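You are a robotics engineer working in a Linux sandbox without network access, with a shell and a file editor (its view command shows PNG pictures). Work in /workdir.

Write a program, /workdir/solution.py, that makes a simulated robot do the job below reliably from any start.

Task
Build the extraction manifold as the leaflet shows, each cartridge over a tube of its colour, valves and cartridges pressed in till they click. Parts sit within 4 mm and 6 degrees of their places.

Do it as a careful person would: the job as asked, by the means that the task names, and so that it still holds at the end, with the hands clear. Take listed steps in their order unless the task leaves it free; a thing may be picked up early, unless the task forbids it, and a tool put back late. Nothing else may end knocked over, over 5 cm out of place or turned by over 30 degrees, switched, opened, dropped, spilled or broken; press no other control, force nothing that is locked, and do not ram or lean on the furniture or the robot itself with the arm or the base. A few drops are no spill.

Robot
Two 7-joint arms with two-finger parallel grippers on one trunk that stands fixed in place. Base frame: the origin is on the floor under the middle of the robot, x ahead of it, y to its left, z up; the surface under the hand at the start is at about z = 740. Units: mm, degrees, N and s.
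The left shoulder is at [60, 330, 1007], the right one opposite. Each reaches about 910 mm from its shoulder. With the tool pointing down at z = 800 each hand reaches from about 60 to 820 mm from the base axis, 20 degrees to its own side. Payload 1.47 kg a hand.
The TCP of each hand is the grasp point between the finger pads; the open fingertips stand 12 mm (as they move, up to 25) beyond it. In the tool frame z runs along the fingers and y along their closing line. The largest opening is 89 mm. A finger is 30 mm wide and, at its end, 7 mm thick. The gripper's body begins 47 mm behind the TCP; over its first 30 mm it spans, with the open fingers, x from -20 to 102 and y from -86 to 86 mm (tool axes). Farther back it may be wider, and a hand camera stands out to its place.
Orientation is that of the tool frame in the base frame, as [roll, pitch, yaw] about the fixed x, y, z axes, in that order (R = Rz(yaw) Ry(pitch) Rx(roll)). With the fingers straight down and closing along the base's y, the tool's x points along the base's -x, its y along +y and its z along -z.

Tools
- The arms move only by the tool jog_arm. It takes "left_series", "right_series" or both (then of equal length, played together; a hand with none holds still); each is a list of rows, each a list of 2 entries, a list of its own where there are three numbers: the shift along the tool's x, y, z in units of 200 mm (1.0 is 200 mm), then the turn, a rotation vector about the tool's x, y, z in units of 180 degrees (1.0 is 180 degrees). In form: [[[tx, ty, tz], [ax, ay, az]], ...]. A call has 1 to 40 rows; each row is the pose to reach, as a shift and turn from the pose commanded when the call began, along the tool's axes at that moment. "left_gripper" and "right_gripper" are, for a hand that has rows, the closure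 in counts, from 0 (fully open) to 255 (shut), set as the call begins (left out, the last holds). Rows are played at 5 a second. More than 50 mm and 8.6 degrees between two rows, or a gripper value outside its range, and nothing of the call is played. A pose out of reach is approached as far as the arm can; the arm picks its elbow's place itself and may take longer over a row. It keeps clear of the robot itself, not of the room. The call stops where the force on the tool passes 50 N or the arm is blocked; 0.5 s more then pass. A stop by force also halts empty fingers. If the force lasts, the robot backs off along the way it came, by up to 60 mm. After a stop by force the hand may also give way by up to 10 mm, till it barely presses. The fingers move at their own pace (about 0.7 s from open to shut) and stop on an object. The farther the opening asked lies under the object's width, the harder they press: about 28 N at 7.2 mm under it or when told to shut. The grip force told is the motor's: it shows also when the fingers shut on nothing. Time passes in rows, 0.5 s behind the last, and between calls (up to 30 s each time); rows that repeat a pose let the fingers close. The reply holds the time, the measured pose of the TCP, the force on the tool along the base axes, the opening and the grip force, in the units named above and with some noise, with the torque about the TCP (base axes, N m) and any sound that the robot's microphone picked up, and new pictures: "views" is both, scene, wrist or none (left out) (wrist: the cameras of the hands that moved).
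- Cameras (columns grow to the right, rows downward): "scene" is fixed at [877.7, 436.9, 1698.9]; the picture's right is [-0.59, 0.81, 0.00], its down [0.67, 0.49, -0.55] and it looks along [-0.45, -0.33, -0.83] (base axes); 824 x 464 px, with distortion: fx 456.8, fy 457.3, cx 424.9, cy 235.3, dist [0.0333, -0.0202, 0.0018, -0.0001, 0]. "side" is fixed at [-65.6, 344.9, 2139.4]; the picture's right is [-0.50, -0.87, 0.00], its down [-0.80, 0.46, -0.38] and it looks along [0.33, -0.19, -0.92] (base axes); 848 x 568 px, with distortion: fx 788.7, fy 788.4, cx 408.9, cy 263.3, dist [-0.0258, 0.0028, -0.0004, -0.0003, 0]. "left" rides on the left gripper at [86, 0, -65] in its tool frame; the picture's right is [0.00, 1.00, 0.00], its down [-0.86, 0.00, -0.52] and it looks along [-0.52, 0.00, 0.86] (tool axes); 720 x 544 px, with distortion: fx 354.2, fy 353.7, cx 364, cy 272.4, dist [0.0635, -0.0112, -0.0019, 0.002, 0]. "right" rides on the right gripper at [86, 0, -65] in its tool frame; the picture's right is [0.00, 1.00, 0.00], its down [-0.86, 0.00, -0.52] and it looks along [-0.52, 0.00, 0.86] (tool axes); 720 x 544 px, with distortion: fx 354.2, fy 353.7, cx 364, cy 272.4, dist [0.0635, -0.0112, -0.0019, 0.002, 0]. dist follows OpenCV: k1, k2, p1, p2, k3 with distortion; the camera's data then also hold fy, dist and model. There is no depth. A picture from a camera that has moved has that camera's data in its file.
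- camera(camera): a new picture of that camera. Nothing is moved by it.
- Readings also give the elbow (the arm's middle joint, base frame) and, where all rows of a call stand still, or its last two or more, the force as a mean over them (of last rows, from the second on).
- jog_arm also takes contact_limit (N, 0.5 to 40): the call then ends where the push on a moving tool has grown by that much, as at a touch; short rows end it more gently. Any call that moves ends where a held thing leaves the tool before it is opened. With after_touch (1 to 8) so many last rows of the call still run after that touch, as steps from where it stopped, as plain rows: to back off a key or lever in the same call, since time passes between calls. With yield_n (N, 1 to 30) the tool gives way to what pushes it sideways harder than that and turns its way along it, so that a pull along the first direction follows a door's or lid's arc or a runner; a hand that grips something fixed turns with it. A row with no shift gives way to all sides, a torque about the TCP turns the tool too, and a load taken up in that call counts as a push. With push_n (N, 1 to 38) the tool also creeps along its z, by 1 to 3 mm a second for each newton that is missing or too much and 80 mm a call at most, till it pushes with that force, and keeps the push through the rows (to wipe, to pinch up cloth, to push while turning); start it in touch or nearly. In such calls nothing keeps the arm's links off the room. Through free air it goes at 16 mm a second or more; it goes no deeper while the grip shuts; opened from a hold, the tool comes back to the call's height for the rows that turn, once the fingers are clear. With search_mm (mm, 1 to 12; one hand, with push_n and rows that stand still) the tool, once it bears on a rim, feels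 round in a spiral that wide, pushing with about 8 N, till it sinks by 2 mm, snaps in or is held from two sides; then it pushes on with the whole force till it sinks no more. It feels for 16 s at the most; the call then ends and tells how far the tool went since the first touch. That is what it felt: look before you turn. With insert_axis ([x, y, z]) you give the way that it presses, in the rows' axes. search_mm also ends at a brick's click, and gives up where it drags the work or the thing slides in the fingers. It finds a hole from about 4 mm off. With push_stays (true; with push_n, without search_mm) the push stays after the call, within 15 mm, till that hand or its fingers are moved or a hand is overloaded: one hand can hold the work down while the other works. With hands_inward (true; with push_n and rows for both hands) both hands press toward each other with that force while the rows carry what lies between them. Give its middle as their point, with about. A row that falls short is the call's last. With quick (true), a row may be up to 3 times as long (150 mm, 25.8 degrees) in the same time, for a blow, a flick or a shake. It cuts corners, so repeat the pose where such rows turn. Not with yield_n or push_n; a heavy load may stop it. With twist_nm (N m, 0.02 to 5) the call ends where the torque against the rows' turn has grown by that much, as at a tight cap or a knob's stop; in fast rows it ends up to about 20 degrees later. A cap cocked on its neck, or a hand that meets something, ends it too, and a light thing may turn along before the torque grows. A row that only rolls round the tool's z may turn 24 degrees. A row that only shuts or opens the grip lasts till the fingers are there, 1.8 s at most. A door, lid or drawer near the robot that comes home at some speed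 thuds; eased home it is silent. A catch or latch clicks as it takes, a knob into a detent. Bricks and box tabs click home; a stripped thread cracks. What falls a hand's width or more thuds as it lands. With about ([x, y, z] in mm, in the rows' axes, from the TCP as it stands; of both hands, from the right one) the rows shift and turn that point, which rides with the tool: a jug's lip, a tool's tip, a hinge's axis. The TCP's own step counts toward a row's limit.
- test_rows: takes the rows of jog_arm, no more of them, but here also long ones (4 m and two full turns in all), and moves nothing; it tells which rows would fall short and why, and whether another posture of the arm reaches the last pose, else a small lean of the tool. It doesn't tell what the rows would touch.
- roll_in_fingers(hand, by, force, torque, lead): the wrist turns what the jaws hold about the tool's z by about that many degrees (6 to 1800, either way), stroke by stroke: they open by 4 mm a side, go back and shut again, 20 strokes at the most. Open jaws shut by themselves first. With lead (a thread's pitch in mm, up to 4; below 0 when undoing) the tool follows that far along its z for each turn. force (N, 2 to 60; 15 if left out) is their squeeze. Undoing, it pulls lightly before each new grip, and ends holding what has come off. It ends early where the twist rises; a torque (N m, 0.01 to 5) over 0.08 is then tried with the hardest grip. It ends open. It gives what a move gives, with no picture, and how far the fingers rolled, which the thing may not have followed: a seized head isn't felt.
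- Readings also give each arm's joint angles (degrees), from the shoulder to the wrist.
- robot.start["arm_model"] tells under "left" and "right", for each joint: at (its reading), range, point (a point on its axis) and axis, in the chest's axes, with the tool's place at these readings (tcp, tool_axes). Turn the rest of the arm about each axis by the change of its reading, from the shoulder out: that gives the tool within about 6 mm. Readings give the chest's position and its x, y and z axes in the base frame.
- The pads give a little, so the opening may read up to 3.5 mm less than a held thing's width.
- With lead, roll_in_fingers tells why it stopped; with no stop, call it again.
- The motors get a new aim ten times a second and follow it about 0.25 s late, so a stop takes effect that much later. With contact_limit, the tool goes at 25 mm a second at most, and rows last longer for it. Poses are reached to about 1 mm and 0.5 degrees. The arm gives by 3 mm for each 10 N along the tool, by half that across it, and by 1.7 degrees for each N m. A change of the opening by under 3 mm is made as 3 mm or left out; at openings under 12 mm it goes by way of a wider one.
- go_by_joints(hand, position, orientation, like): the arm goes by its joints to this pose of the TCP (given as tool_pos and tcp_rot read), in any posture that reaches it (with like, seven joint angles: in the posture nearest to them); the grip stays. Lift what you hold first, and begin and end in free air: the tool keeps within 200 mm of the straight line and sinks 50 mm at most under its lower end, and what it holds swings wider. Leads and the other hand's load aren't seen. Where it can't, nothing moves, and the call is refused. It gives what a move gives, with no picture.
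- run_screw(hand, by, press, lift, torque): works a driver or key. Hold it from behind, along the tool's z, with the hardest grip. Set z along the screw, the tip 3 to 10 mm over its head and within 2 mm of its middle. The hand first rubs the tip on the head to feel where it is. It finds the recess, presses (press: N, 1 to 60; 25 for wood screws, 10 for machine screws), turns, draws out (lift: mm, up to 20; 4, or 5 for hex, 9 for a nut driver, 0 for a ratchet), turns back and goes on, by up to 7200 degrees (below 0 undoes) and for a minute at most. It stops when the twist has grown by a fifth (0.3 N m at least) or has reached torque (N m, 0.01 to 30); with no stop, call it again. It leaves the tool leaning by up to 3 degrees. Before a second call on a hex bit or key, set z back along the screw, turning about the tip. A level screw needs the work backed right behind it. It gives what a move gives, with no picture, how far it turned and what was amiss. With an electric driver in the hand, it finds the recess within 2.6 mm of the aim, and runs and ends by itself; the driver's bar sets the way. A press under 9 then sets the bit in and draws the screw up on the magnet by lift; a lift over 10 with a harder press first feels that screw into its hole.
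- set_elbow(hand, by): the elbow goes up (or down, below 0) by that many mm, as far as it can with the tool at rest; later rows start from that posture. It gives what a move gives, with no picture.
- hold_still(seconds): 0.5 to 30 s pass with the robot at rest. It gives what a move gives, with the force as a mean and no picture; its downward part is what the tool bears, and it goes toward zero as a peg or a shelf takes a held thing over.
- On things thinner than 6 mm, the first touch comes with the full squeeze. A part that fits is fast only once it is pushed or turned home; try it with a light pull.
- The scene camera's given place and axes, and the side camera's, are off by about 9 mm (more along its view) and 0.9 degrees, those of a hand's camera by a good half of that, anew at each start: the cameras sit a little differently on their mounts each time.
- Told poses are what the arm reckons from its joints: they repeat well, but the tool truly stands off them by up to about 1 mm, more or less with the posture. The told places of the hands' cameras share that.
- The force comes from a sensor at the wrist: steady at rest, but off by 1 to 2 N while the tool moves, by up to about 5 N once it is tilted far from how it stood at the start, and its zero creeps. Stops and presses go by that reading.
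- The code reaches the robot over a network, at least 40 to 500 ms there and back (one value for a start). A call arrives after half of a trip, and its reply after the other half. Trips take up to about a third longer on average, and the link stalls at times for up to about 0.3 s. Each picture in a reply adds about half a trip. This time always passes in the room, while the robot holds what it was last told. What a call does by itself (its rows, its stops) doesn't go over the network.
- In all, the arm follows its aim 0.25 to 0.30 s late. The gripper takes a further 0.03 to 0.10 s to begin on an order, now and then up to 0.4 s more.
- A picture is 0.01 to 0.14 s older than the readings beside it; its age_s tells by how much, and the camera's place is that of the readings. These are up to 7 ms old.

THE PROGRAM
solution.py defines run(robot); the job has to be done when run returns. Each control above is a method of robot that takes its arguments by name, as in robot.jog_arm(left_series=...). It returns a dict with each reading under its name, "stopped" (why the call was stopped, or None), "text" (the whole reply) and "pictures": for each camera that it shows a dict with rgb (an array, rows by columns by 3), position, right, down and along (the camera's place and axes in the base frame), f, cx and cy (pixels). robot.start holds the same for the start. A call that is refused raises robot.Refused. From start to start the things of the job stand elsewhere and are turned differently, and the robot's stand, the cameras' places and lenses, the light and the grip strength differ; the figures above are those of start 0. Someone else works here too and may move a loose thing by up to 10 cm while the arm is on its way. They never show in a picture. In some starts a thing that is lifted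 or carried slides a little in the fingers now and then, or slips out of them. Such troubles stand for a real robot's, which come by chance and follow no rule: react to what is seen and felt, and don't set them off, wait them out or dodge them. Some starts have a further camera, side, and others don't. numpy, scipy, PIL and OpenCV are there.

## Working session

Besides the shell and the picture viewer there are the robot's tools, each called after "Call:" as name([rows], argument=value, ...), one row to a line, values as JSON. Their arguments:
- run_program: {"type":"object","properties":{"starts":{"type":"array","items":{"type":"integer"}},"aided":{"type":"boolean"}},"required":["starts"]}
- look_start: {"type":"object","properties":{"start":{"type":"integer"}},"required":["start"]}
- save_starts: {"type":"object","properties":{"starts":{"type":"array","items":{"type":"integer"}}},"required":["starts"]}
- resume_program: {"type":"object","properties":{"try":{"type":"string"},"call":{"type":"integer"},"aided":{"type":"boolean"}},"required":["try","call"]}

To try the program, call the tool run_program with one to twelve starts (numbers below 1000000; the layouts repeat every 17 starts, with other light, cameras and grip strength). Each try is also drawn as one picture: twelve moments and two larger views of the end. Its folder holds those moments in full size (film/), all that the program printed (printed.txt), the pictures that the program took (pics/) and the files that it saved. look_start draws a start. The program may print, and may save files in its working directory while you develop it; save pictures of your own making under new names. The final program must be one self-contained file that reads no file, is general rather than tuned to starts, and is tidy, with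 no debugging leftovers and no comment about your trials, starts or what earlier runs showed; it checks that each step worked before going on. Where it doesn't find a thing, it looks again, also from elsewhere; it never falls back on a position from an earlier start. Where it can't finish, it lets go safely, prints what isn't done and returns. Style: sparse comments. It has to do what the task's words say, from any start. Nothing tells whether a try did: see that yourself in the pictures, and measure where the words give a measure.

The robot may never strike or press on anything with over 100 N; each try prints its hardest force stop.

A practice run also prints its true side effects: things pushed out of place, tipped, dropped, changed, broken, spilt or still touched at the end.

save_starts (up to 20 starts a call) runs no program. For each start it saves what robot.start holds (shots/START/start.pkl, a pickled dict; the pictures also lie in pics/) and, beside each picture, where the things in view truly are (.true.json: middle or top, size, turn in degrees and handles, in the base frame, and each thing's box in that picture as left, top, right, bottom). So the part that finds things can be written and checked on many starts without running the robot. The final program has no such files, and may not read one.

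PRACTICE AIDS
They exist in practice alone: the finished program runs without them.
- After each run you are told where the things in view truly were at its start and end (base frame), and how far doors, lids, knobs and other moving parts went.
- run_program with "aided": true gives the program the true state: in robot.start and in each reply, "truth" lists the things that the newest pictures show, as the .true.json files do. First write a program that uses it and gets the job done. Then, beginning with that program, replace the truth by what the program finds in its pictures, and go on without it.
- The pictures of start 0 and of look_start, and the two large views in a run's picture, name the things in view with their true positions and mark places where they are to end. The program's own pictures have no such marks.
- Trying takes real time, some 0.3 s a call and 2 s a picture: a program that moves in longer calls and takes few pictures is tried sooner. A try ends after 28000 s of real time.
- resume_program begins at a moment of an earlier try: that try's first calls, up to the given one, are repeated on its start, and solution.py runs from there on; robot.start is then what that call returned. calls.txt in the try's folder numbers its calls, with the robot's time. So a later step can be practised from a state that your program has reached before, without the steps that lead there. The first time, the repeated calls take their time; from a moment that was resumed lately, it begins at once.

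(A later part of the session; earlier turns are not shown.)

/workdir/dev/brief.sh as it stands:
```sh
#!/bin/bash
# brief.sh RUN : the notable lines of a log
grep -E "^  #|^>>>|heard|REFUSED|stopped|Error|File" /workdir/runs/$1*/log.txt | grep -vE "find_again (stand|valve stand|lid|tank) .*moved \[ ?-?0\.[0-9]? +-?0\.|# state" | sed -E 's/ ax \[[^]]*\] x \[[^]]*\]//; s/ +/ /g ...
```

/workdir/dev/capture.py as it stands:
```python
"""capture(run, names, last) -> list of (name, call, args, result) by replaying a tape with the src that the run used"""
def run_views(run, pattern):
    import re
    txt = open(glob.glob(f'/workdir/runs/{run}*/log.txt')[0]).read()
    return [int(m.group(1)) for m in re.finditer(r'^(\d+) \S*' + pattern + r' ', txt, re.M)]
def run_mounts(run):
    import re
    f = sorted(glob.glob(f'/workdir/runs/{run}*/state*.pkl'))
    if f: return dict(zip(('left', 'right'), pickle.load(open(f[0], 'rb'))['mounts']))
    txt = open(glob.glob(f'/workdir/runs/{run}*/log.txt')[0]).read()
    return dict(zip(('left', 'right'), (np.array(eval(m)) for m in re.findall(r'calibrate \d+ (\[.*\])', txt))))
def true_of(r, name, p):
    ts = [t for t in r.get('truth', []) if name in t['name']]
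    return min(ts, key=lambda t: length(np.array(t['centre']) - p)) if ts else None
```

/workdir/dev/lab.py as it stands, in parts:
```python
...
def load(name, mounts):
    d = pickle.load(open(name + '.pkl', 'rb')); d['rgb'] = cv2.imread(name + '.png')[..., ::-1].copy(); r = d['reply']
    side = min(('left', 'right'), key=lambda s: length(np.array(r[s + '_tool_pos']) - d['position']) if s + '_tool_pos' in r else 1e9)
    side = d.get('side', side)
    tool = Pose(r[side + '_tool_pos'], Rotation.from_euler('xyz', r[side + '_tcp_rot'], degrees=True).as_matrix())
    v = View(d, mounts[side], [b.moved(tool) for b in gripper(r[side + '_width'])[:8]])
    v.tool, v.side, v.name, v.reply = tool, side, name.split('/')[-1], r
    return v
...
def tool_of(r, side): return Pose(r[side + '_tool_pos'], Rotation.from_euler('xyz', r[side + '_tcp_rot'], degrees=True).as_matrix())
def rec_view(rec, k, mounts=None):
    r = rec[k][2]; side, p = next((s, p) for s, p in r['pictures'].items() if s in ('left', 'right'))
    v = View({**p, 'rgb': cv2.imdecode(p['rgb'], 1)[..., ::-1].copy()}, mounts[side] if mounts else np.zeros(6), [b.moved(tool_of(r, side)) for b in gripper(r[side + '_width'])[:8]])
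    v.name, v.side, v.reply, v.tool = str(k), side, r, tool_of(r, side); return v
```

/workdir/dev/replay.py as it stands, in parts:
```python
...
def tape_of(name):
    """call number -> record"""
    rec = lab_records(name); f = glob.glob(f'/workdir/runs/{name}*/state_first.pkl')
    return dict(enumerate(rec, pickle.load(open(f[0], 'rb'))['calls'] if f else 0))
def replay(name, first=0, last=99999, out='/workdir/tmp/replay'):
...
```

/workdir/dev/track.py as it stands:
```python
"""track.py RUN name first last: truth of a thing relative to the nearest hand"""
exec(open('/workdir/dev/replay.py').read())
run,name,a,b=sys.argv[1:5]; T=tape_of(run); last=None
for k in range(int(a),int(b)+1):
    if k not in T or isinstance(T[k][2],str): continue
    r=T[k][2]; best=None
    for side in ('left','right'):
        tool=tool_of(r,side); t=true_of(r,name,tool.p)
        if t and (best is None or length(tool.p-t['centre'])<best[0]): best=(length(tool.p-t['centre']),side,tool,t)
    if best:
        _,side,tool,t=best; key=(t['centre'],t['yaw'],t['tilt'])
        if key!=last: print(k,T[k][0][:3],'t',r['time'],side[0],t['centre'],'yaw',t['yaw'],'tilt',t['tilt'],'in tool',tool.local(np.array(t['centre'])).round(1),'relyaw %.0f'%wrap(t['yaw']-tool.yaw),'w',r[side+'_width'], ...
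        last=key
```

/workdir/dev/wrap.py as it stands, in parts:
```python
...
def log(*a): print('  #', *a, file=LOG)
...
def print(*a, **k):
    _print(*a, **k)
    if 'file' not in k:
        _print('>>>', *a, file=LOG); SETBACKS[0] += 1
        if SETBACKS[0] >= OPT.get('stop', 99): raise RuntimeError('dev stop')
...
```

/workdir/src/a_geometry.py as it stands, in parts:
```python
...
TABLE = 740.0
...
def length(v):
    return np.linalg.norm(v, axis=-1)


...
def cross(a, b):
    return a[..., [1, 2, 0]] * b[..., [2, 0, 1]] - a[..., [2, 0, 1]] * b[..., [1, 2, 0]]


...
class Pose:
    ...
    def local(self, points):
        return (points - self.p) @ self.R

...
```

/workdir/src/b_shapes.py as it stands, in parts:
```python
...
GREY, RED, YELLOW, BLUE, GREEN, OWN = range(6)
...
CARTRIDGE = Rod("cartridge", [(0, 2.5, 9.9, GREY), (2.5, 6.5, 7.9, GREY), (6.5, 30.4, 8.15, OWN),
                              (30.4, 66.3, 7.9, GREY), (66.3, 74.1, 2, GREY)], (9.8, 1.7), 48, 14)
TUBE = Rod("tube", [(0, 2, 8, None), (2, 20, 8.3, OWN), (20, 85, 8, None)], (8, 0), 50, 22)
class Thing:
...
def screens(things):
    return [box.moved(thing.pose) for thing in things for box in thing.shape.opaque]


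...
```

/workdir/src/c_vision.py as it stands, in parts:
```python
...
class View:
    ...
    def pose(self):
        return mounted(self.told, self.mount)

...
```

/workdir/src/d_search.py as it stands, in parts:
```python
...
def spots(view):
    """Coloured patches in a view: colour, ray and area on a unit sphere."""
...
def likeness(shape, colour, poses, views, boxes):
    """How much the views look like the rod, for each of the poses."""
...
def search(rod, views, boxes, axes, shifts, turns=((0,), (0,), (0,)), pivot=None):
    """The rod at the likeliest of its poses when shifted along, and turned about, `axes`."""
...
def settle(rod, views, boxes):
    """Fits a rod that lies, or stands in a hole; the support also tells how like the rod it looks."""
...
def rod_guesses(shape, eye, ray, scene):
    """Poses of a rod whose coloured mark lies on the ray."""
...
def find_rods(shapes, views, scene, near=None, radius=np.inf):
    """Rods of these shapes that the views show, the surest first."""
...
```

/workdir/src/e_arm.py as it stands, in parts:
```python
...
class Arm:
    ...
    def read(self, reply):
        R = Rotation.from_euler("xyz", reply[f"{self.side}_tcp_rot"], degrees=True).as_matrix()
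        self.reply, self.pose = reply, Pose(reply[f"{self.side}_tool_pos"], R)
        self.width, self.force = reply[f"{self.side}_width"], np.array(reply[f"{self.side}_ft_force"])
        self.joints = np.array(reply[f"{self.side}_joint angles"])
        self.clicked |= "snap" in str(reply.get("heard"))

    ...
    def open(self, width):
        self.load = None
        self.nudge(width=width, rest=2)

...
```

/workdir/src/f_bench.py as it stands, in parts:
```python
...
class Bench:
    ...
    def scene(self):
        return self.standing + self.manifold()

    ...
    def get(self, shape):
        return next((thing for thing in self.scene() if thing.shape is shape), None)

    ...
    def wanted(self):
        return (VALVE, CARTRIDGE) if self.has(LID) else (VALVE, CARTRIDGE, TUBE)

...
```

View /workdir/tmp/m.png

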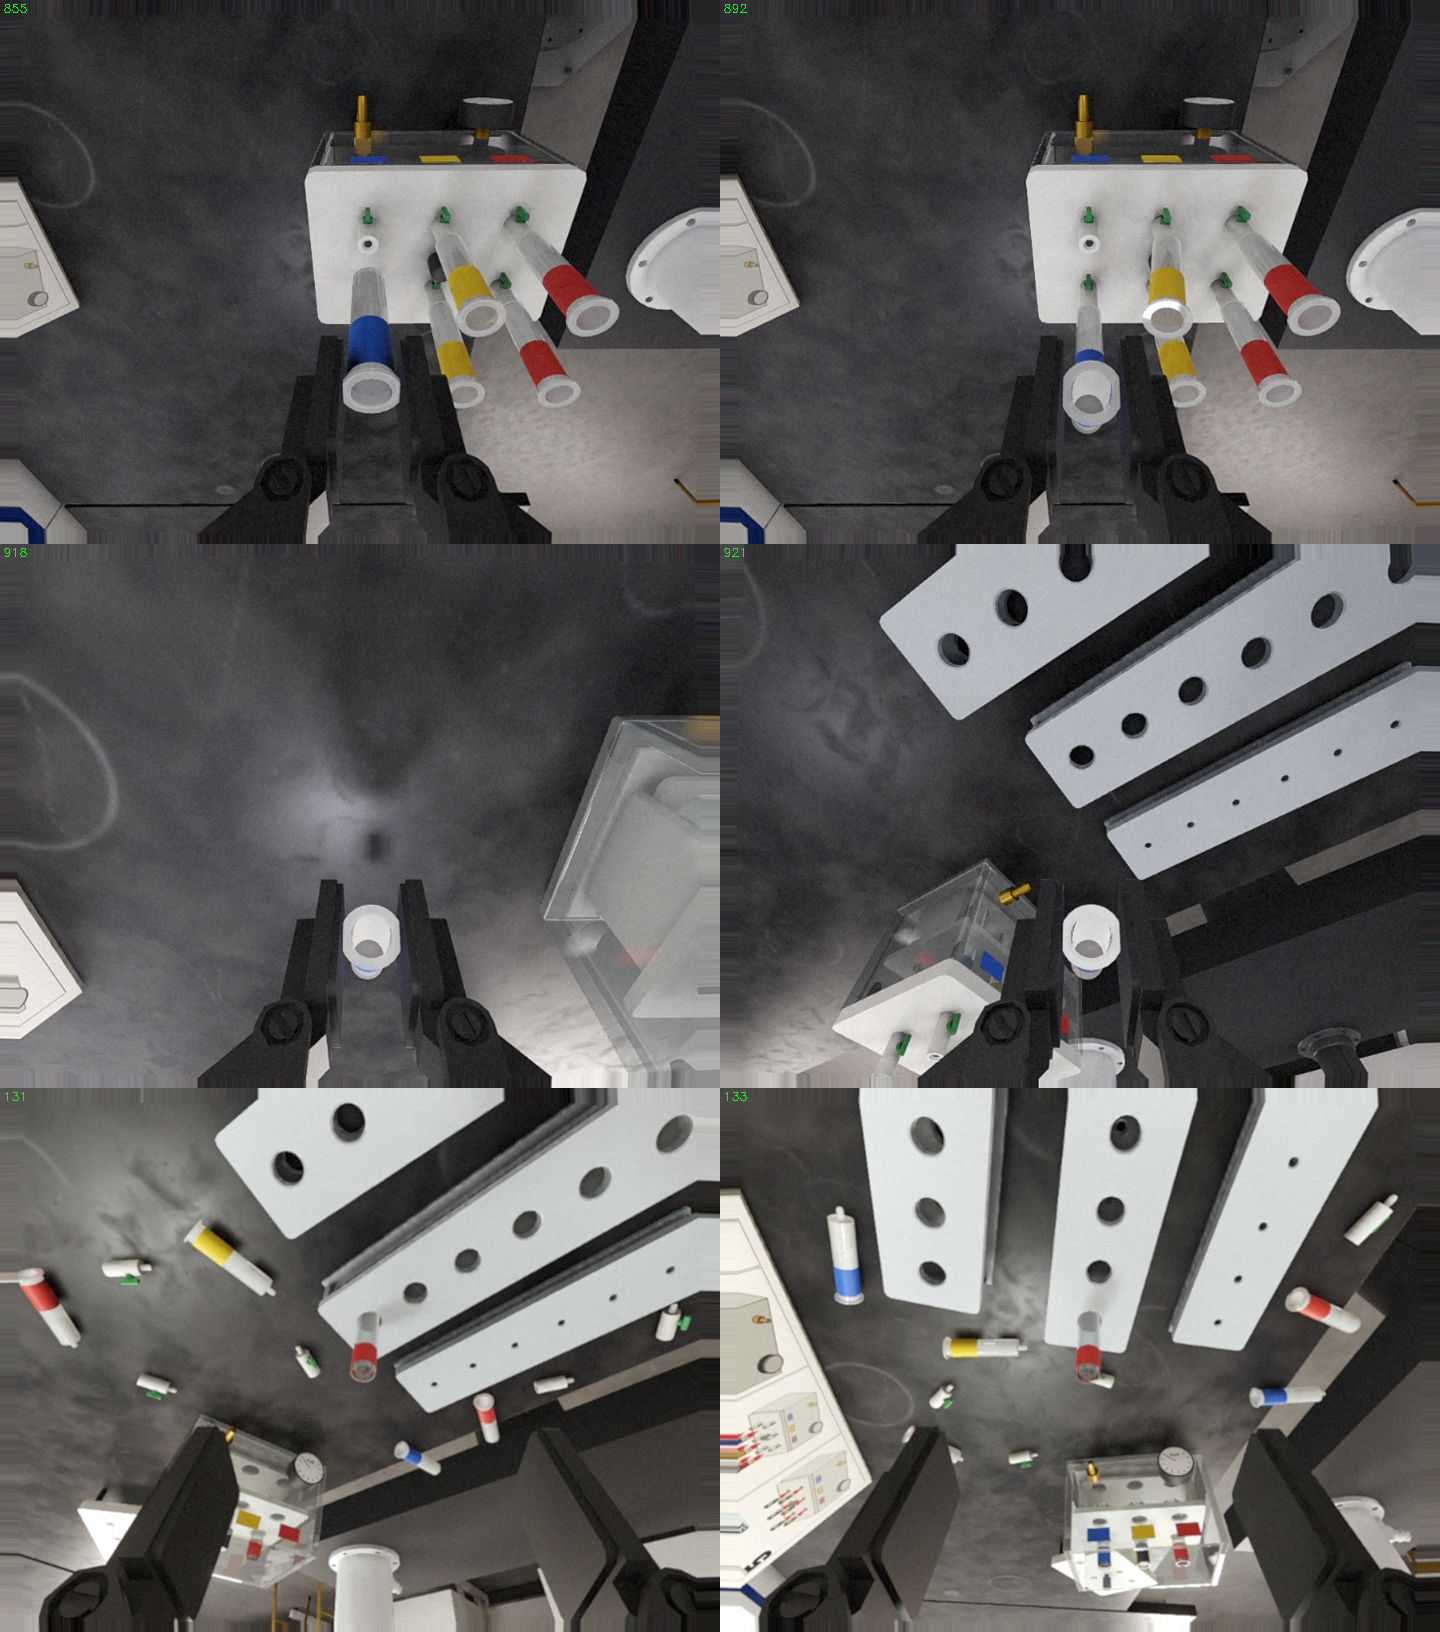

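```bash
cd /workdir && dev/brief.sh 029_start2 200 | tail -32; grep -n "thud" runs/029_start2/log.txt | cut -c1-200; cat runs/029_start2/printed.txt | tail -20
```

```text
measure_seated yellow tube dz 0.2 lean 0.5 roll 0.0 yaw 93.0 err [-0.3 -0.2 0.6] yaw 123.0 tilt 0 sup 0.77/106
measure_seated blue tube dz -0.1 lean 0.3 roll -0.0 yaw 93.3 err [-1.2 0.6 0.4] yaw 130.0 tilt 0 sup 0.89/110
measure_seated red tube dz 0.6 lean 0.3 roll -0.0 yaw 93.2 err [-0.8 0.8 0.6] yaw 133.0 tilt 0 sup 0.92/96
measure_seated yellow tube dz 0.2 lean 0.5 roll 0.0 yaw 93.6 err [-0.4 1.6 0.4] yaw 136.0 tilt 0 sup 0.92/100
measure_seated blue tube dz -0.7 lean 0.6 roll -0.0 yaw 93.4 err [-0.3 0.6 0.3] yaw 138.0 tilt 0 sup 0.87/103
find_again tank [485.8 249.3 796.3] yaw 3.5 sup 0.67/43 moved [-39. 15. -0.2]
find_again None
>>> Setback: the tank is not to be seen
find_again None
>>> Setback: the tank is not to be seen
find_again None
>>> Setback: the tank is not to be seen
find_again None
>>> Setback: the tank is not to be seen
242 survey>overview>travel l [ 366.9 186.6 1079.3] F [ 0.3 -0.4 0.1] w 0.0 heard: thud stopped (left hand): the held thing left the tool; the commanded pose 
>>> Setback: the lid slipped out of the left hand
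find_again tank [539.4 250.3 795.7] yaw 93.2 TRUE err [-0.6 0.3 -0.3] yaw 93.0 tilt 0 sup 0.73/449 moved [ 39.6 -14.8 -0.6]
>>> Setback: the lid is not to be seen
>>> Not done: the lid is not put in
>>> Not done: the valve is not put in
>>> Not done: the valve is not put in
>>> Not done: the valve is not put in
>>> Not done: the valve is not put in
>>> Not done: the valve is not put in
>>> Not done: the valve is not put in
>>> Not done: the red cartridge is not put in
 File "solution.py", line 1862, in run
 File "solution.py", line 1761, in run
 File "solution.py", line 1754, in report
 File "solution.py", line 1821, in print
 if SETBACKS[0] >= OPT.get('stop', 99): raise RuntimeError('dev stop')
RuntimeError: dev stop
311:242 survey>overview>travel l [ 366.9  186.6 1079.3] F [ 0.3 -0.4  0.1] w 0.0   heard: thud stopped (left hand): the held thing left the tool; the commanded pose 
Setback: the tank is not to be seen
Setback: the tank is not to be seen
Setback: the lid slipped out of the left hand
Setback: the lid is not to be seen
Not done: the lid is not put in
Not done: the valve is not put in
Not done: the valve is not put in
Not done: the valve is not put in
Not done: the valve is not put in
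Not done: the valve is not put in
Not done: the valve is not put in
Not done: the red cartridge is not put in
 print(f"Not done: the {step} is {flaw}")
    ~~~~~^^^^^^^^^^^^^^^^^^^^^^^^^^^^^^^^^^^
  File "solution.py", line 1821, in print
    if SETBACKS[0] >= OPT.get('stop', 99): raise RuntimeError('dev stop')
                                           ^^^^^^^^^^^^^^^^^^^^^^^^^^^^^^
RuntimeError: dev stop

calls 262 real 787 cpu 63
```

View /workdir/runs/029_start2/film.png

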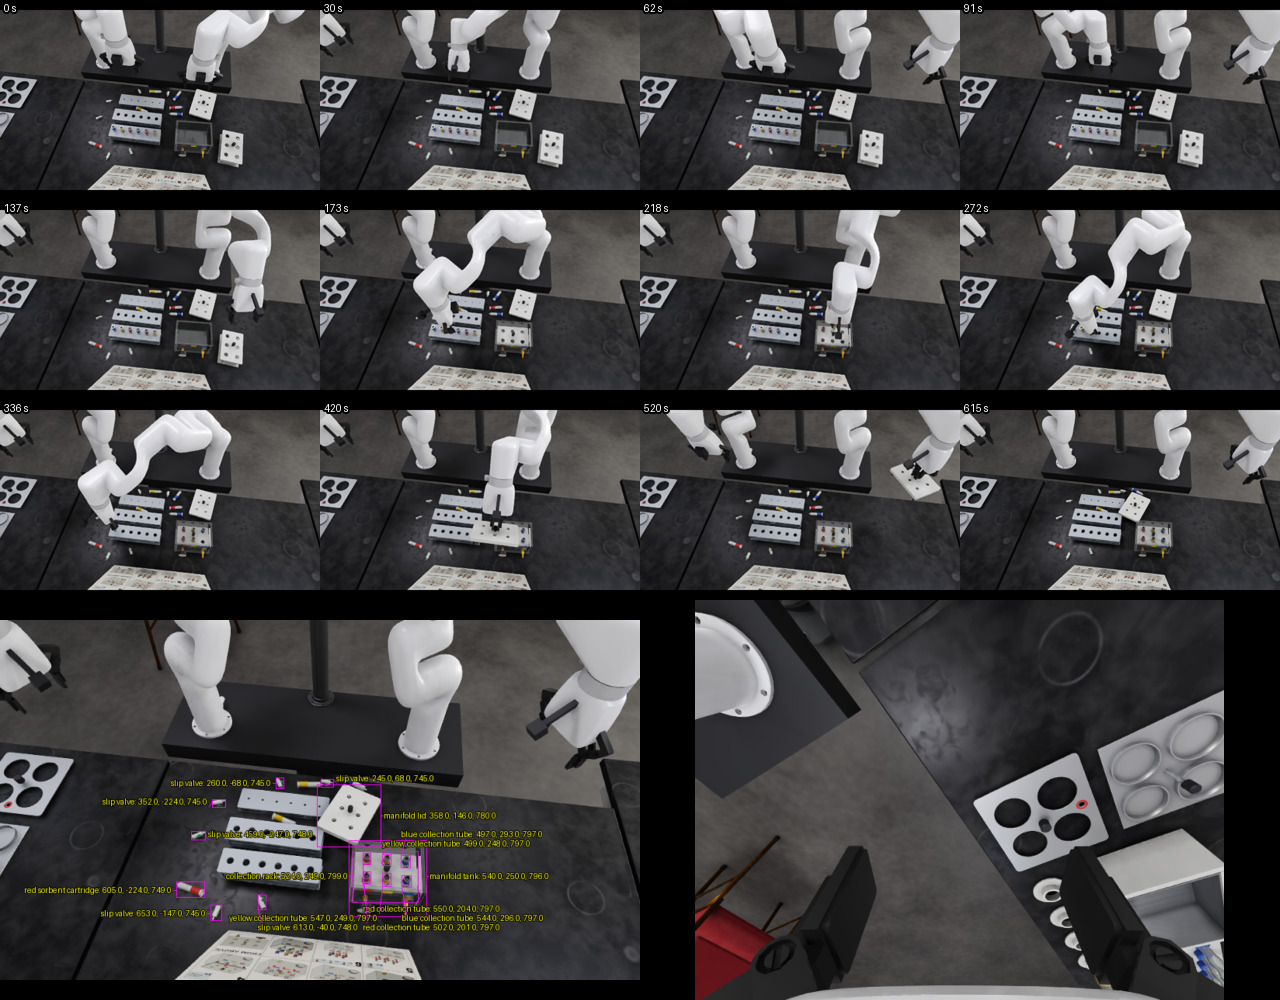

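```bash
cd /workdir && grep -n "pick>grip" runs/029_start2/log.txt | tail -1; python3 dev/track.py 029_start2 lid 168 245 | cut -c1-170 | head -60
```

```text
236:176 put_plate>pick>grip l [314.7 296.3 809.7] F [-0.3  0.2  0.6] w 14.1  
168 jog t 371.1 l [316.0, 296.0, 770.0] yaw 169.0 tilt 0 in tool [-266.4  -10.3  305.8] relyaw 179 w 88.0 0.0 
177 jog t 392.9 l [316.0, 296.0, 912.0] yaw 169.0 tilt 0 in tool [ 0.2  1.  39.8] relyaw 90 w 14.1 27.5 
178 go_ t 395.2 l [466.0, 246.0, 1045.0] yaw 93.0 tilt 0 in tool [ 0.7  0.1 42.7] relyaw 90 w 14.1 27.8 
180 go_ t 399.1 l [482.0, 324.0, 1045.0] yaw 4.0 tilt 0 in tool [ 0.1 -0.8 42.2] relyaw 90 w 14.1 27.9 
183 go_ t 406.9 l [390.0, 466.0, 1037.0] yaw -90.0 tilt 11 in tool [-0.6  0.5 42.3] relyaw 90 w 14.1 27.8 
185 go_ t 414.9 l [391.0, 164.0, 1037.0] yaw -90.0 tilt 11 in tool [-1.1 -0.6 42.6] relyaw 90 w 14.1 27.1 
186 jog t 415.7 l [391.0, 165.0, 1037.0] yaw -90.0 tilt 11 in tool [-1.1  0.1 42.5] relyaw 90 w 14.1 28.1 
187 go_ t 420.2 l [609.0, 165.0, 1023.0] yaw 90.0 tilt 31 in tool [ 1.   0.1 42. ] relyaw 90 w 14.1 27.8 
189 go_ t 423.9 l [609.0, 465.0, 1023.0] yaw 90.0 tilt 31 in tool [ 1.  -0.5 42.2] relyaw 90 w 14.1 27.5 
191 go_ t 427.0 l [330.0, 541.0, 1046.0] yaw 30.0 tilt 2 in tool [-1.3 -0.6 43.9] relyaw 90 w 14.1 27.7 
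192 go_ t 429.3 l [330.0, 541.0, 1047.0] yaw 30.0 tilt 2 in tool [-1.9 -0.4 43.3] relyaw 90 w 14.1 27.3 
195 jog t 432.5 l [330.0, 541.0, 1046.0] yaw 30.0 tilt 2 in tool [-1.8 -0.7 43.7] relyaw 90 w 14.1 27.7 
201 go_ t 445.7 l [330.0, 541.0, 1047.0] yaw 30.0 tilt 2 in tool [-1.9 -0.4 43.1] relyaw 90 w 14.1 28.1 
202 go_ t 451.5 l [366.0, 480.0, 1035.0] yaw -90.0 tilt 9 in tool [-2.4  0.6 44. ] relyaw 90 w 14.1 27.9 
204 go_ t 460.2 l [366.0, 180.0, 1036.0] yaw -90.0 tilt 9 in tool [-2.  -0.4 43.3] relyaw 90 w 14.1 28.1 
206 go_ t 465.5 l [582.0, 180.0, 1021.0] yaw 90.0 tilt 29 in tool [-0.8  0.2 43.1] relyaw 90 w 14.1 27.8 
208 go_ t 468.5 l [582.0, 481.0, 1021.0] yaw 90.0 tilt 29 in tool [-0.4 -0.2 43.9] relyaw 90 w 14.1 27.8 
209 jog t 469.3 l [582.0, 480.0, 1021.0] yaw 90.0 tilt 29 in tool [-0.7  0.4 43.9] relyaw 90 w 14.1 27.7 
210 go_ t 471.5 l [330.0, 542.0, 1047.0] yaw 30.0 tilt 2 in tool [-1.4 -0.4 43.7] relyaw 90 w 14.1 27.9 
213 go_ t 476.4 l [329.0, 543.0, 1046.0] yaw 30.0 tilt 2 in tool [-2.4 -0.3 43.9] relyaw 90 w 14.1 28.0 
214 jog t 477.2 l [330.0, 542.0, 1046.0] yaw 30.0 tilt 2 in tool [-2.  -1.  43.9] relyaw 90 w 14.1 27.9 
221 go_ t 497.7 l [340.0, 465.0, 1036.0] yaw -90.0 tilt 9 in tool [-2.3  0.  43.3] relyaw 90 w 14.1 27.8 
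222 jog t 498.5 l [340.0, 466.0, 1036.0] yaw -90.0 tilt 9 in tool [-2.1  0.5 43.3] relyaw 90 w 14.1 27.9 
223 go_ t 505.5 l [340.0, 165.0, 1035.0] yaw -90.0 tilt 9 in tool [-2.3 -0.1 44. ] relyaw 90 w 14.1 28.0 
224 jog t 506.3 l [340.0, 165.0, 1036.0] yaw -90.0 tilt 8 in tool [-2.1 -0.3 43. ] relyaw 90 w 14.1 27.8 
225 go_ t 510.9 l [556.0, 165.0, 1021.0] yaw 90.0 tilt 29 in tool [-1.1  0.2 43.5] relyaw 90 w 14.1 27.6 
227 go_ t 514.7 l [556.0, 464.0, 1021.0] yaw 90.0 tilt 29 in tool [-1.1  0.  43.8] relyaw 90 w 14.1 28.1 
228 jog t 515.5 l [556.0, 464.0, 1022.0] yaw 90.0 tilt 29 in tool [-0.7  0.1 43.1] relyaw 90 w 14.1 27.8 
229 go_ t 517.8 l [329.0, 542.0, 1047.0] yaw 30.0 tilt 2 in tool [-2.7 -0.4 43.7] relyaw 90 w 14.1 27.7 
230 go_ t 520.1 l [330.0, 541.0, 1047.0] yaw 30.0 tilt 2 in tool [-1.6 -0.6 43.4] relyaw 90 w 14.1 28.0 
232 go_ t 523.3 l [330.0, 541.0, 1046.0] yaw 30.0 tilt 2 in tool [-2.  -0.7 44.1] relyaw 90 w 14.1 27.7 
233 jog t 524.9 l [330.0, 541.0, 1047.0] yaw 30.0 tilt 2 in tool [-1.9 -0.6 43.1] relyaw 90 w 14.1 28.2 
236 go_ t 532.4 l [330.0, 541.0, 1046.0] yaw 30.0 tilt 2 in tool [-2.2 -0.6 44. ] relyaw 90 w 14.1 28.0 
237 jog t 533.2 l [330.0, 541.0, 1047.0] yaw 30.0 tilt 2 in tool [-1.8 -0.6 43.1] relyaw 90 w 14.1 27.6 
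240 go_ t 544.1 l [341.0, 434.0, 1030.0] yaw -90.0 tilt 6 in tool [-4.3 -0.4 48.8] relyaw 90 w 14.1 27.5 
242 go_ t 550.5 l [361.0, 148.0, 780.0] yaw -21.0 tilt 8 in tool [-19.8 -13.1 300.9] relyaw 96 w 0.0 14.6 thud
243 jog t 552.1 l [358.0, 146.0, 780.0] yaw -20.0 tilt 8 in tool [-15.7 -11.6 302.2] relyaw 97 w 29.9 0.0 
```

```bash
cd /workdir && sed -n '/put_plate/,+45p' runs/029_start6/log.txt | cut -c1-170 | head -60; python3 - <<'E'
exec(open('/workdir/dev/replay.py').read())
T=tape_of('029_start6')
for k in range(50,80):
    r=T[k][2]
    if isinstance(r,str): continue
    tool=tool_of(r,'left'); t=true_of(r,'rack',tool.p); tk=true_of(r,'tank',tool.p)
    print(k,tool.p,np.array(r['left_tcp_rot']),'F',r['left_ft_force'],'T',r['left_wrist_torque'],t and (t['centre'],t['yaw'],t['tilt']),tk and (tk['centre'],tk['yaw']))
E
```

```text
44 put_plate>inspect>views_of>travel l [ 419.9  225.3 1051.4] F [ 0.4  0.4 -0.3] w 88.9  
45 put_plate>inspect>views_of>look l [ 419.9  225.3 1051.4] F [ 0.4  0.4 -0.3] w 88.9 PIC 
46 put_plate>inspect>views_of>travel l [ 552.2  186.9 1030.7] F [0.2 0.3 0.2] w 88.9  
47 put_plate>inspect>views_of>look l [ 552.1  187.3 1030.6] F [0.2 0.2 0. ] w 88.9 PIC 
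  # find_again tank [473.1 213.6 796.8] yaw 89.5 TRUE err [ 0.1 -0.4  0.8] yaw 89.0 tilt 0 sup 0.93/342 moved [ 0.1 -0.1  0.5]
48 put_plate>inspect>views_of>travel l [603.3 414.4 996.7] F [ 0.5  0.1 -0.3] w 88.9  
49 put_plate>inspect>views_of>look l [603.4 414.3 996.7] F [ 0.5  0.  -0.3] w 88.9 PIC 
50 put_plate>inspect>views_of>travel l [658.1 323.8 975.5] F [ 0.2  0.4 -0.1] w 88.9  
51 put_plate>inspect>views_of>look l [657.9 324.1 975.3] F [ 0.3  0.4 -0.2] w 88.9 PIC 
  # find_again rack [643.2 419.6 787.7] yaw 25.4 TRUE err [ 0.2 -0.4 -0.3] yaw -155.0 tilt 0 sup 0.94/229 moved [ 0.4 -0.5 -0. ]
52 put_plate>pick>travel l [643.5 419.1 908.2] F [ 0.2  0.3 -0.6] w 88.9  
53 put_plate>pick>jog l [643.3 420.6 907.5] F [ 0.4  0.2 -0.1] w 44.3  
54 put_plate>pick>feel>jog l [642.9 419.8 828.3] F [ 0.2  0.4 -0.2] w 44.3  
55 put_plate>pick>grip l [642.8 420.  828.3] F [-0.5 -0.1  1.2] w 13.7  
56 put_plate>pick>rise>jog l [643.  419.3 971.8] F [ 0.5  0.2 -2.3] w 13.7  
57 put_plate>aim>travel l [ 397.3  214.2 1107.3] F [ 0.2  0.4 -1.9] w 13.7  
58 put_plate>aim>look l [ 397.5  214.  1107.6] F [ 0.2  0.3 -1.9] w 13.7 PIC 
  # find_again tank [472.8 213.9 796.6] yaw 89.5 TRUE err [-0.2 -0.1  0.6] yaw 89.0 tilt 0 sup 0.83/144 moved [-0.3  0.4 -0.2]
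59 put_plate>travel l [459.  214.7 971.5] F [ 0.2  0.2 -1.7] w 13.7  
60 put_plate>lower>jog l [458.7 214.4 946.8] F [ 0.2  0.5 -2.1] w 13.7  
61 put_plate>lower>feel>jog l [458.9 213.3 939.9] F [ 0.2  0.4 -1.9] w 13.7  touch
62 put_plate>lower l [458.4 214.7 944.8] F [ 0.3  0.3 -1.9] w 13.7  
63 put_plate>lower>jog l [459.9 213.8 946.5] F [ 0.2  0.2 -2. ] w 13.7  
64 put_plate>lower>feel>jog l [460.8 213.9 938.4] F [ 0.2  0.3 -1.8] w 13.7  touch
65 put_plate>lower l [460.5 214.4 943.5] F [ 0.2  0.3 -1.9] w 13.7  
66 put_plate>lower>jog l [458.6 215.9 945.9] F [ 0.4  0.2 -1.9] w 13.7  
67 put_plate>lower>feel>jog l [458.9 216.1 942.6] F [ 0.3  0.2 -2. ] w 13.7  touch
68 put_plate>lower l [458.4 215.7 947.8] F [ 0.2  0.2 -2. ] w 13.7  
69 put_plate>lower>jog l [456.8 214.9 946.6] F [ 0.4  0.3 -1.7] w 13.7  
70 put_plate>lower>feel>jog l [457.1 215.  937.8] F [ 0.2  0.3 -1.8] w 13.7  touch
71 put_plate>lower l [457.  215.  942.7] F [ 0.1  0.2 -1.8] w 13.7  
72 put_plate>lower>jog l [457.2 213.7 946.2] F [ 0.2  0.3 -2.1] w 13.7  
73 put_plate>lower>feel>jog l [458.1 213.3 938. ] F [ 0.4  0.3 -0.2] w 13.7  touch
74 put_plate>lower l [457.5 213.5 942.9] F [ 0.1  0.4 -1.7] w 13.7  
75 put_plate>lower>jog l [459.  213.5 946.5] F [ 0.2  0.2 -2. ] w 13.7  
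76 put_plate>lower>feel>jog l [459.5 212.5 938.1] F [ 0.5  0.3 -0.7] w 13.7  touch
77 put_plate>lower l [458.3 212.  942.7] F [ 0.1  0.3 -1.9] w 13.7  
78 put_plate>lower>jog l [459.6 213.5 946. ] F [ 0.2  0.3 -1.9] w 13.7  
79 put_plate>lower>feel>jog l [459.6 213.1 938. ] F [ 0.3  0.4 -1.7] w 13.7  touch
80 put_plate>lower l [459.4 213.6 943.1] F [ 0.3  0.4 -2.1] w 13.7  
81 put_plate>lower>jog l [462.3 216.4 946.2] F [ 0.6  0.4 -2.5] w 13.7  
82 put_plate>lower>feel>jog l [461.9 215.3 937.6] F [ 0.   0.2 -0.4] w 13.7  touch
83 put_plate>lower l [461.2 216.  942.3] F [ 0.2  0.3 -1.9] w 13.7  
84 put_plate>lower>jog l [459.9 216.5 946. ] F [ 0.3  0.2 -2. ] w 13.7  
85 put_plate>lower>feel>jog l [460.4 216.4 938. ] F [ 0.1  0.3 -1.7] w 13.7  touch
86 put_plate>lower l [460.2 216.6 942.7] F [ 0.2  0.2 -1.7] w 13.7  
87 put_plate>lower>jog l [458.6 217.2 945.8] F [ 0.3  0.3 -1.8] w 13.7  
88 put_plate>lower>feel>jog l [459.3 217.6 937.8] F [ 0.1  0.4 -1.7] w 13.7  touch
89 put_plate>lower l [458.  217.2 943.1] F [ 0.4  0.4 -1.9] w 13.7  
90 put_plate>lower>jog l [458.4 216.8 945.6] F [ 0.   0.8 -1.8] w 13.7  
91 put_plate>lower>feel>jog l [458.  216.6 937.8] F [0.1 0.7 0.2] w 13.7  touch
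92 put_plate>lower l [458.1 216.8 942. ] F [ 0.3  0.2 -1.8] w 13.7  
93 put_plate>lower>jog l [455.7 216.2 947. ] F [ 0.3  0.3 -1.8] w 13.7  
94 put_plate>lower>feel>jog l [455.4 215.4 937.8] F [ 0.2  0.1 -2. ] w 13.7  touch
95 put_plate>lower l [455.3 215.3 942.3] F [ 0.2  0.3 -1.9] w 13.7  
96 put_plate>lower>jog l [455.9 214.3 946.5] F [ 0.3  0.3 -1.9] w 13.7  
97 put_plate>lower>feel>jog l [456.9 214.1 937.7] F [0.1 0.3 0.2] w 13.7  touch
98 put_plate>lower l [455.9 214.2 942.1] F [ 0.2  0.4 -1.8] w 13.7  
99 put_plate>lower>jog l [456.4 213.3 946.7] F [ 0.1  0.3 -1.9] w 13.7  
100 put_plate>lower>feel>jog l [456.8 212.7 937.7] F [ 0.1 -0.1 -0.6] w 13.7  touch
50 [658.1 323.8 975.5] [-180.     8.8  -81.2] F [0.2, 0.4, -0.1] T [-0.06, 0.03, 0.0] ([643.0, 420.0, 788.0], -155.0, 0) ([473.0, 214.0, 796.0], 89.0)
51 [657.9 324.1 975.3] [-180.     8.7  -81.1] F [0.3, 0.4, -0.2] T [-0.06, 0.03, 0.01] ([643.0, 420.0, 788.0], -155.0, 0) ([473.0, 214.0, 796.0], 89.0)
52 [643.5 419.1 908.2] [179.9   0.2 -64.7] F [0.2, 0.3, -0.6] T [-0.06, 0.03, 0.0] ([643.0, 420.0, 788.0], -155.0, 0) ([473.0, 214.0, 796.0], 89.0)
53 [643.3 420.6 907.5] [180.   -0.2 -64.7] F [0.4, 0.2, -0.1] T [-0.03, 0.05, 0.01] ([643.0, 420.0, 788.0], -155.0, 0) ([473.0, 214.0, 796.0], 89.0)
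54 [642.9 419.8 828.3] [180.   -0.2 -64.7] F [0.2, 0.4, -0.2] T [-0.05, 0.03, 0.01] ([643.0, 420.0, 788.0], -155.0, 0) ([473.0, 214.0, 796.0], 89.0)
55 [642.8 420.  828.3] [-180.    -0.2  -64.1] F [-0.5, -0.1, 1.2] T [-0.08, 0.05, -0.06] ([642.0, 421.0, 788.0], -155.0, 0) ([473.0, 214.0, 796.0], 89.0)
56 [643.  419.3 971.8] [179.8  -0.2 -64.1] F [0.5, 0.2, -2.3] T [-0.03, 0.06, 0.0] ([642.0, 420.0, 932.0], -155.0, 0) ([473.0, 214.0, 796.0], 89.0)
57 [ 397.3  214.2 1107.3] [-179.9   -0.4    0. ] F [0.2, 0.4, -1.9] T [-0.04, 0.03, -0.01] ([397.0, 215.0, 1067.0], -90.0, 0) ([473.0, 214.0, 796.0], 89.0)
58 [ 397.5  214.  1107.6] [-179.9   -0.4    0. ] F [0.2, 0.3, -1.9] T [-0.03, 0.03, 0.0] ([397.0, 215.0, 1067.0], -90.0, 0) ([473.0, 214.0, 796.0], 89.0)
59 [459.  214.7 971.5] [179.9   0.2   0. ] F [0.2, 0.2, -1.7] T [-0.02, 0.01, 0.0] ([458.0, 215.0, 931.0], -90.0, 0) ([473.0, 214.0, 796.0], 89.0)
60 [458.7 214.4 946.8] [180.    0.7  -0.6] F [0.2, 0.5, -2.1] T [-0.05, 0.04, 0.01] ([457.0, 215.0, 906.0], -91.0, 1) ([473.0, 214.0, 796.0], 89.0)
61 [458.9 213.3 939.9] [180.    0.6  -0.6] F [0.2, 0.4, -1.9] T [-0.05, 0.03, -0.01] ([456.0, 214.0, 900.0], -91.0, 3) ([473.0, 214.0, 796.0], 89.0)
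62 [458.4 214.7 944.8] [180.    0.6  -0.5] F [0.3, 0.3, -1.9] T [-0.06, 0.02, 0.0] ([456.0, 215.0, 904.0], -91.0, 3) ([473.0, 214.0, 796.0], 89.0)
63 [459.9 213.8 946.5] [-179.8    0.1    0. ] F [0.2, 0.2, -2.0] T [-0.03, 0.01, 0.0] ([458.0, 214.0, 906.0], -91.0, 3) ([473.0, 214.0, 796.0], 89.0)
64 [460.8 213.9 938.4] [180.    0.2  -0.1] F [0.2, 0.3, -1.8] T [-0.03, 0.02, 0.0] ([458.0, 214.0, 898.0], -91.0, 5) ([473.0, 214.0, 796.0], 89.0)
65 [460.5 214.4 943.5] [180.    0.2   0. ] F [0.2, 0.3, -1.9] T [-0.04, 0.02, 0.02] ([457.0, 215.0, 903.0], -91.0, 5) ([473.0, 214.0, 796.0], 89.0)
66 [458.6 215.9 945.9] [180.    0.2   0. ] F [0.4, 0.2, -1.9] T [-0.03, 0.05, 0.0] ([455.0, 216.0, 906.0], -91.0, 5) ([473.0, 214.0, 796.0], 89.0)
67 [458.9 216.1 942.6] [180.    0.2   0. ] F [0.3, 0.2, -2.0] T [-0.03, 0.03, 0.0] ([457.0, 217.0, 902.0], -89.0, 2) ([473.0, 214.0, 796.0], 89.0)
68 [458.4 215.7 947.8] [180.    0.2  -0.1] F [0.2, 0.2, -2.0] T [-0.02, 0.01, 0.0] ([457.0, 216.0, 908.0], -89.0, 2) ([473.0, 214.0, 796.0], 89.0)
69 [456.8 214.9 946.6] [180.    0.2  -0.1] F [0.4, 0.3, -1.7] T [-0.03, 0.04, 0.0] ([455.0, 216.0, 906.0], -89.0, 2) ([473.0, 214.0, 796.0], 89.0)
70 [457.1 215.  937.8] [180.    0.2  -0.1] F [0.2, 0.3, -1.8] T [-0.02, 0.02, 0.01] ([456.0, 216.0, 901.0], -88.0, 1) ([473.0, 214.0, 796.0], 89.0)
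71 [457.  215.  942.7] [180.    0.2  -0.1] F [0.1, 0.2, -1.8] T [-0.03, 0.0, 0.01] ([456.0, 216.0, 906.0], -88.0, 1) ([473.0, 214.0, 796.0], 89.0)
72 [457.2 213.7 946.2] [179.7   0.6  -0.6] F [0.2, 0.3, -2.1] T [-0.05, 0.01, 0.01] ([456.0, 214.0, 909.0], -88.0, 1) ([473.0, 214.0, 796.0], 89.0)
73 [458.1 213.3 938. ] [180.    0.5  -0.5] F [0.4, 0.3, -0.2] T [0.09, -0.04, 0.0] ([457.0, 214.0, 901.0], -88.0, 1) ([473.0, 214.0, 796.0], 89.0)
74 [457.5 213.5 942.9] [179.7   0.6  -0.5] F [0.1, 0.4, -1.7] T [-0.03, 0.01, 0.01] ([456.0, 214.0, 906.0], -88.0, 1) ([473.0, 214.0, 796.0], 89.0)
75 [459.  213.5 946.5] [179.9   0.2   0. ] F [0.2, 0.2, -2.0] T [-0.03, 0.01, 0.01] ([458.0, 214.0, 910.0], -88.0, 1) ([473.0, 214.0, 796.0], 89.0)
76 [459.5 212.5 938.1] [179.8  -0.1  -0.1] F [0.5, 0.3, -0.7] T [-0.06, -0.02, -0.01] ([459.0, 213.0, 901.0], -88.0, 0) ([473.0, 214.0, 796.0], 89.0)
77 [458.3 212.  942.7] [-179.8    0.1   -0.1] F [0.1, 0.3, -1.9] T [-0.03, 0.03, 0.01] ([457.0, 213.0, 906.0], -88.0, 0) ([473.0, 214.0, 796.0], 89.0)
78 [459.6 213.5 946. ] [179.6   0.3  -0.1] F [0.2, 0.3, -1.9] T [-0.04, 0.01, 0.0] ([459.0, 214.0, 909.0], -88.0, 1) ([473.0, 214.0, 796.0], 89.0)
79 [459.6 213.1 938. ] [179.6   0.4  -0.1] F [0.3, 0.4, -1.7] T [-0.05, 0.04, 0.0] ([459.0, 214.0, 901.0], -88.0, 0) ([473.0, 214.0, 796.0], 89.0)
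```

```bash
cd /workdir && cat > dev/slides.py <<'E'
"""slides.py RUN...: changes of held things relative to the hand (from truth)"""
exec(open('/workdir/dev/replay.py').read())
import re
for run in sys.argv[1:]:
  for folder in sorted(glob.glob(f'/workdir/runs/{run}*')):
    name=folder.split('/')[-1]
    if not os.path.exists(folder+'/rec.pkl') or not os.path.exists(folder+'/log.txt'): continue
    T=tape_of(name+'/../'+name) if 0 else None
    rec=[]
    with open(folder+'/rec.pkl','rb') as f:
        while True:
            try: rec.append(pickle.load(f))
            except Exception: break
    k0=pickle.load(open(folder+'/state_first.pkl','rb'))['calls'] if os.path.exists(folder+'/state_first.pkl') else 0
    what={int(m.group(1)):m.group(2) for m in re.finditer(r'^(\d+) (\S+) ',open(folder+'/log.txt').read(),re.M)}
    last={}; total=0; dist=0; ev=[]
    for k,(n,kw,r) in enumerate(rec,k0):
        if isinstance(r,str) or not r.get('truth'): continue
        for side in ('left','right'):
            tool=tool_of(r,side); w=r[side+'_width']
            ts=[t for t in r['truth'] if length(np.array(t['centre'])-tool.p)<60 and 'tank' not in t['name']]
            if side in last and 'left the tool' in str(r['stopped']) and side in r['stopped']: ev.append(f'  {k} {what.get(k)} {side} DROP {last[side][0]} t {r["time"]}')
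            if not (5<w<45 and r[side+'_grip_force']>10 and ts): last.pop(side,None); continue
            t=min(ts,key=lambda t:length(np.array(t['centre'])-tool.p)); p=tool.local(np.array(t['centre']))
            if side in last and last[side][0]==t['name']:
                total+=r['time']-last[side][2]; dist+=length(tool.p-last[side][3])
                d=p-last[side][1]
                if length(d)>2.0 and not re.search('feel|bear|lower|grip',what.get(k,'')): ev.append(f'  {k} {what.get(k)} {side} {t["name"]} {d.round(1)} t {r["time"]}')
            last[side]=(t['name'],p,r['time'],tool.p)
    print(name,f'held {total:.0f} s {dist/1000:.1f} m'); print('\n'.join(ev[:14]),end='\n' if ev else '')
E
python3 dev/slides.py 029 028 027 026 025
```

```text
029_start1 held 255 s 6.9 m
029_start2 held 223 s 7.9 m
  62 put_plate>aim>travel left collection rack [-0.7 -1.4  3.7] t 155.1
  178 put_plate>aim>travel left manifold lid [ 0.5 -0.9  2.9] t 395.2
  187 survey>overview>travel left manifold lid [ 2.1  0.  -0.4] t 420.2
  191 survey>overview>park>travel left manifold lid [-2.   0.   1.6] t 427.0
  229 survey>overview>park>travel left manifold lid [-2.  -0.5  0.5] t 517.8
  240 survey>overview>travel left manifold lid [-2.4  0.3  5.7] t 544.1
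  242 survey>overview>travel left DROP manifold lid t 550.5
029_start3 held 53 s 3.3 m
029_start4 held 633 s 18.6 m
029_start5 held 122 s 4.1 m
029_start6 held 298 s 7.3 m
  212 clear>put_away>lay_down>travel left collection rack [ 0.7 -0.1  4.7] t 436.5
028_start17 held 120 s 3.9 m
028_start19 held 118 s 3.5 m
  67 gauge>travel left slip valve [ 1.4  1.6 -0. ] t 176.1
  120 gauge>travel left red sorbent cartridge [-1.6 -1.7 -0.1] t 267.7
028_start33 held 64 s 2.5 m
027_start0 held 35 s 2.3 m
026_start0 held 0 s 0.0 m
025_start0 held 231 s 4.8 m
```

```bash
cd /workdir && cat > tmp/a2.py <<'E'
exec(open('/workdir/dev/replay.py').read())
job=replay('029_start3',max(int(f.split('state')[1][:-4]) for f in glob.glob('/workdir/runs/029_start3/state*.pkl') if int(f.split('state')[1][:-4])<113),132)
b=job.bench; V=[rec_view(job.T,k,job.M) for k in (131,133)]
rod=[r for r in b.loose if r.shape is TUBE and r.colour==RED]; print([(r.pose.p) for r in rod])
print(true_of(job.T[133][2],'red collection',np.array([494,10,800])))
for r in find_rods(b.wanted(),V,b.scene(),rod[-1].mark,125): print(r,r.pose.p,r.upright,r.support)
boxes=screens(b.scene())
for v in V:
    for c,ray,area in spots(v):
        if c==RED and length(cross(rod[-1].mark-v.pose.p,ray))<15:
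            print(v.name,ray,area*length(v.pose.p+ray*(TABLE+10-v.pose.p[2])/ray[2]-v.pose.p)**2)
            for shape in (TUBE,CARTRIDGE):
                g=rod_guesses(shape,v.pose.p,ray,b.scene()); s=likeness(shape,c,g,V,boxes); 
                print(shape.name,len(g),s.max(),g[s.argmax()].p,[ (gg.p[2],round(ss,2)) for gg,ss in zip(g,s) if gg.R[2,2]<-.9])
                t=settle(Thing(shape,g[s.argmax()],c),V,boxes); print('   ',t.pose.p,t.support)
E
python3 tmp/a2.py
```

```text
[array([494.1,   9.1, 840.1])]
{'name': 'red collection tube', 'centre': [494.0, 11.0, 798.0], 'size': [16.0, 16.0, 85.0], 'yaw': 103.0, 'tilt': 5, 'foot_top_z': [755.0, 841.0]}
yellow cartridge [614.8  82.2 750.1] False 0.8497188889091154
valve [551.3 250.9 745.9] False 0.8276662736099134
blue cartridge [307.   96.3 750.9] False 0.7526224914581705
red cartridge [325.8 -17.  750.6] False 0.7482215656688047
valve [634.  164.3 745.1] False 0.7332126830690109
valve [454.8 103.5 745.6] False 0.6358974774356159
131 [-0.5  0.4 -0.8] 463.9191716846867
tube 44 0.07318822940187299 [494.1   9.2 840. ] [(np.float64(830.0), np.float64(-0.54)), (np.float64(835.0), np.float64(-0.26)), (np.float64(840.0), np.float64(0.07))]
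    [494.9  12.9 842.9] 0.8604241473466894
cartridge 47 -0.08038436467306312 [428.8  47.6 749.8] [(np.float64(829.1), np.float64(-0.82))]
    [439.9  44.3 749.6] 0.06399936106662357
131 [-0.5  0.4 -0.8] 23.580352826005385
tube 48 -0.312490584939626 [445.1  69.  748. ] []
    [444.9  60.8 748.1] -0.3168481305418236
cartridge 57 -0.19903194696852602 [422.7  55.7 749.8] []
    [420.   54.  749.9] -0.05087089423523754
131 [-0.5  0.4 -0.7] 14.283318731170601
tube 45 0.07318822940187299 [494.1   9.2 840. ] [(np.float64(840.0), np.float64(0.07))]
    [494.9  12.9 842.9] 0.8604241473466894
cartridge 50 -0.38442700450322426 [405.4  63.8 749.8] []
    [412.8  64.  749.6] -0.1533484957202628
133 [-0.1  0.6 -0.8] 488.5512502085996
tube 51 0.07318822940187299 [494.1   9.2 840. ] [(np.float64(830.0), np.float64(-0.54)), (np.float64(835.0), np.float64(-0.26)), (np.float64(840.0), np.float64(0.07))]
    [494.9  12.9 842.9] 0.8604241473466894
cartridge 50 -0.17511209746511067 [498.6  82.7 749.8] [(np.float64(829.1), np.float64(-0.82))]
    [499.7  78.5 749.7] 0.018463039249067444
133 [-0.1  0.7 -0.7] 23.10827735643528
tube 60 -0.2593878170182672 [497.7  93.4 748. ] []
    [495.5  90.3 748. ] -0.3042954394374162
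cartridge 60 -0.11602967083752944 [506.7  95.9 749.8] []
    [508.   88.5 749.6] -0.07316942260871825
133 [-0.1  0.7 -0.7] 10.607345624404584
tube 59 -0.37632126397712784 [465.4  88.8 748. ] []
    [473.4  85.1 747.9] -0.35634031426562696
cartridge 60 -0.4495952927389084 [485.3 109.6 749.8] []
    [488.2 100.6 749.5] -0.18993232818090416
```

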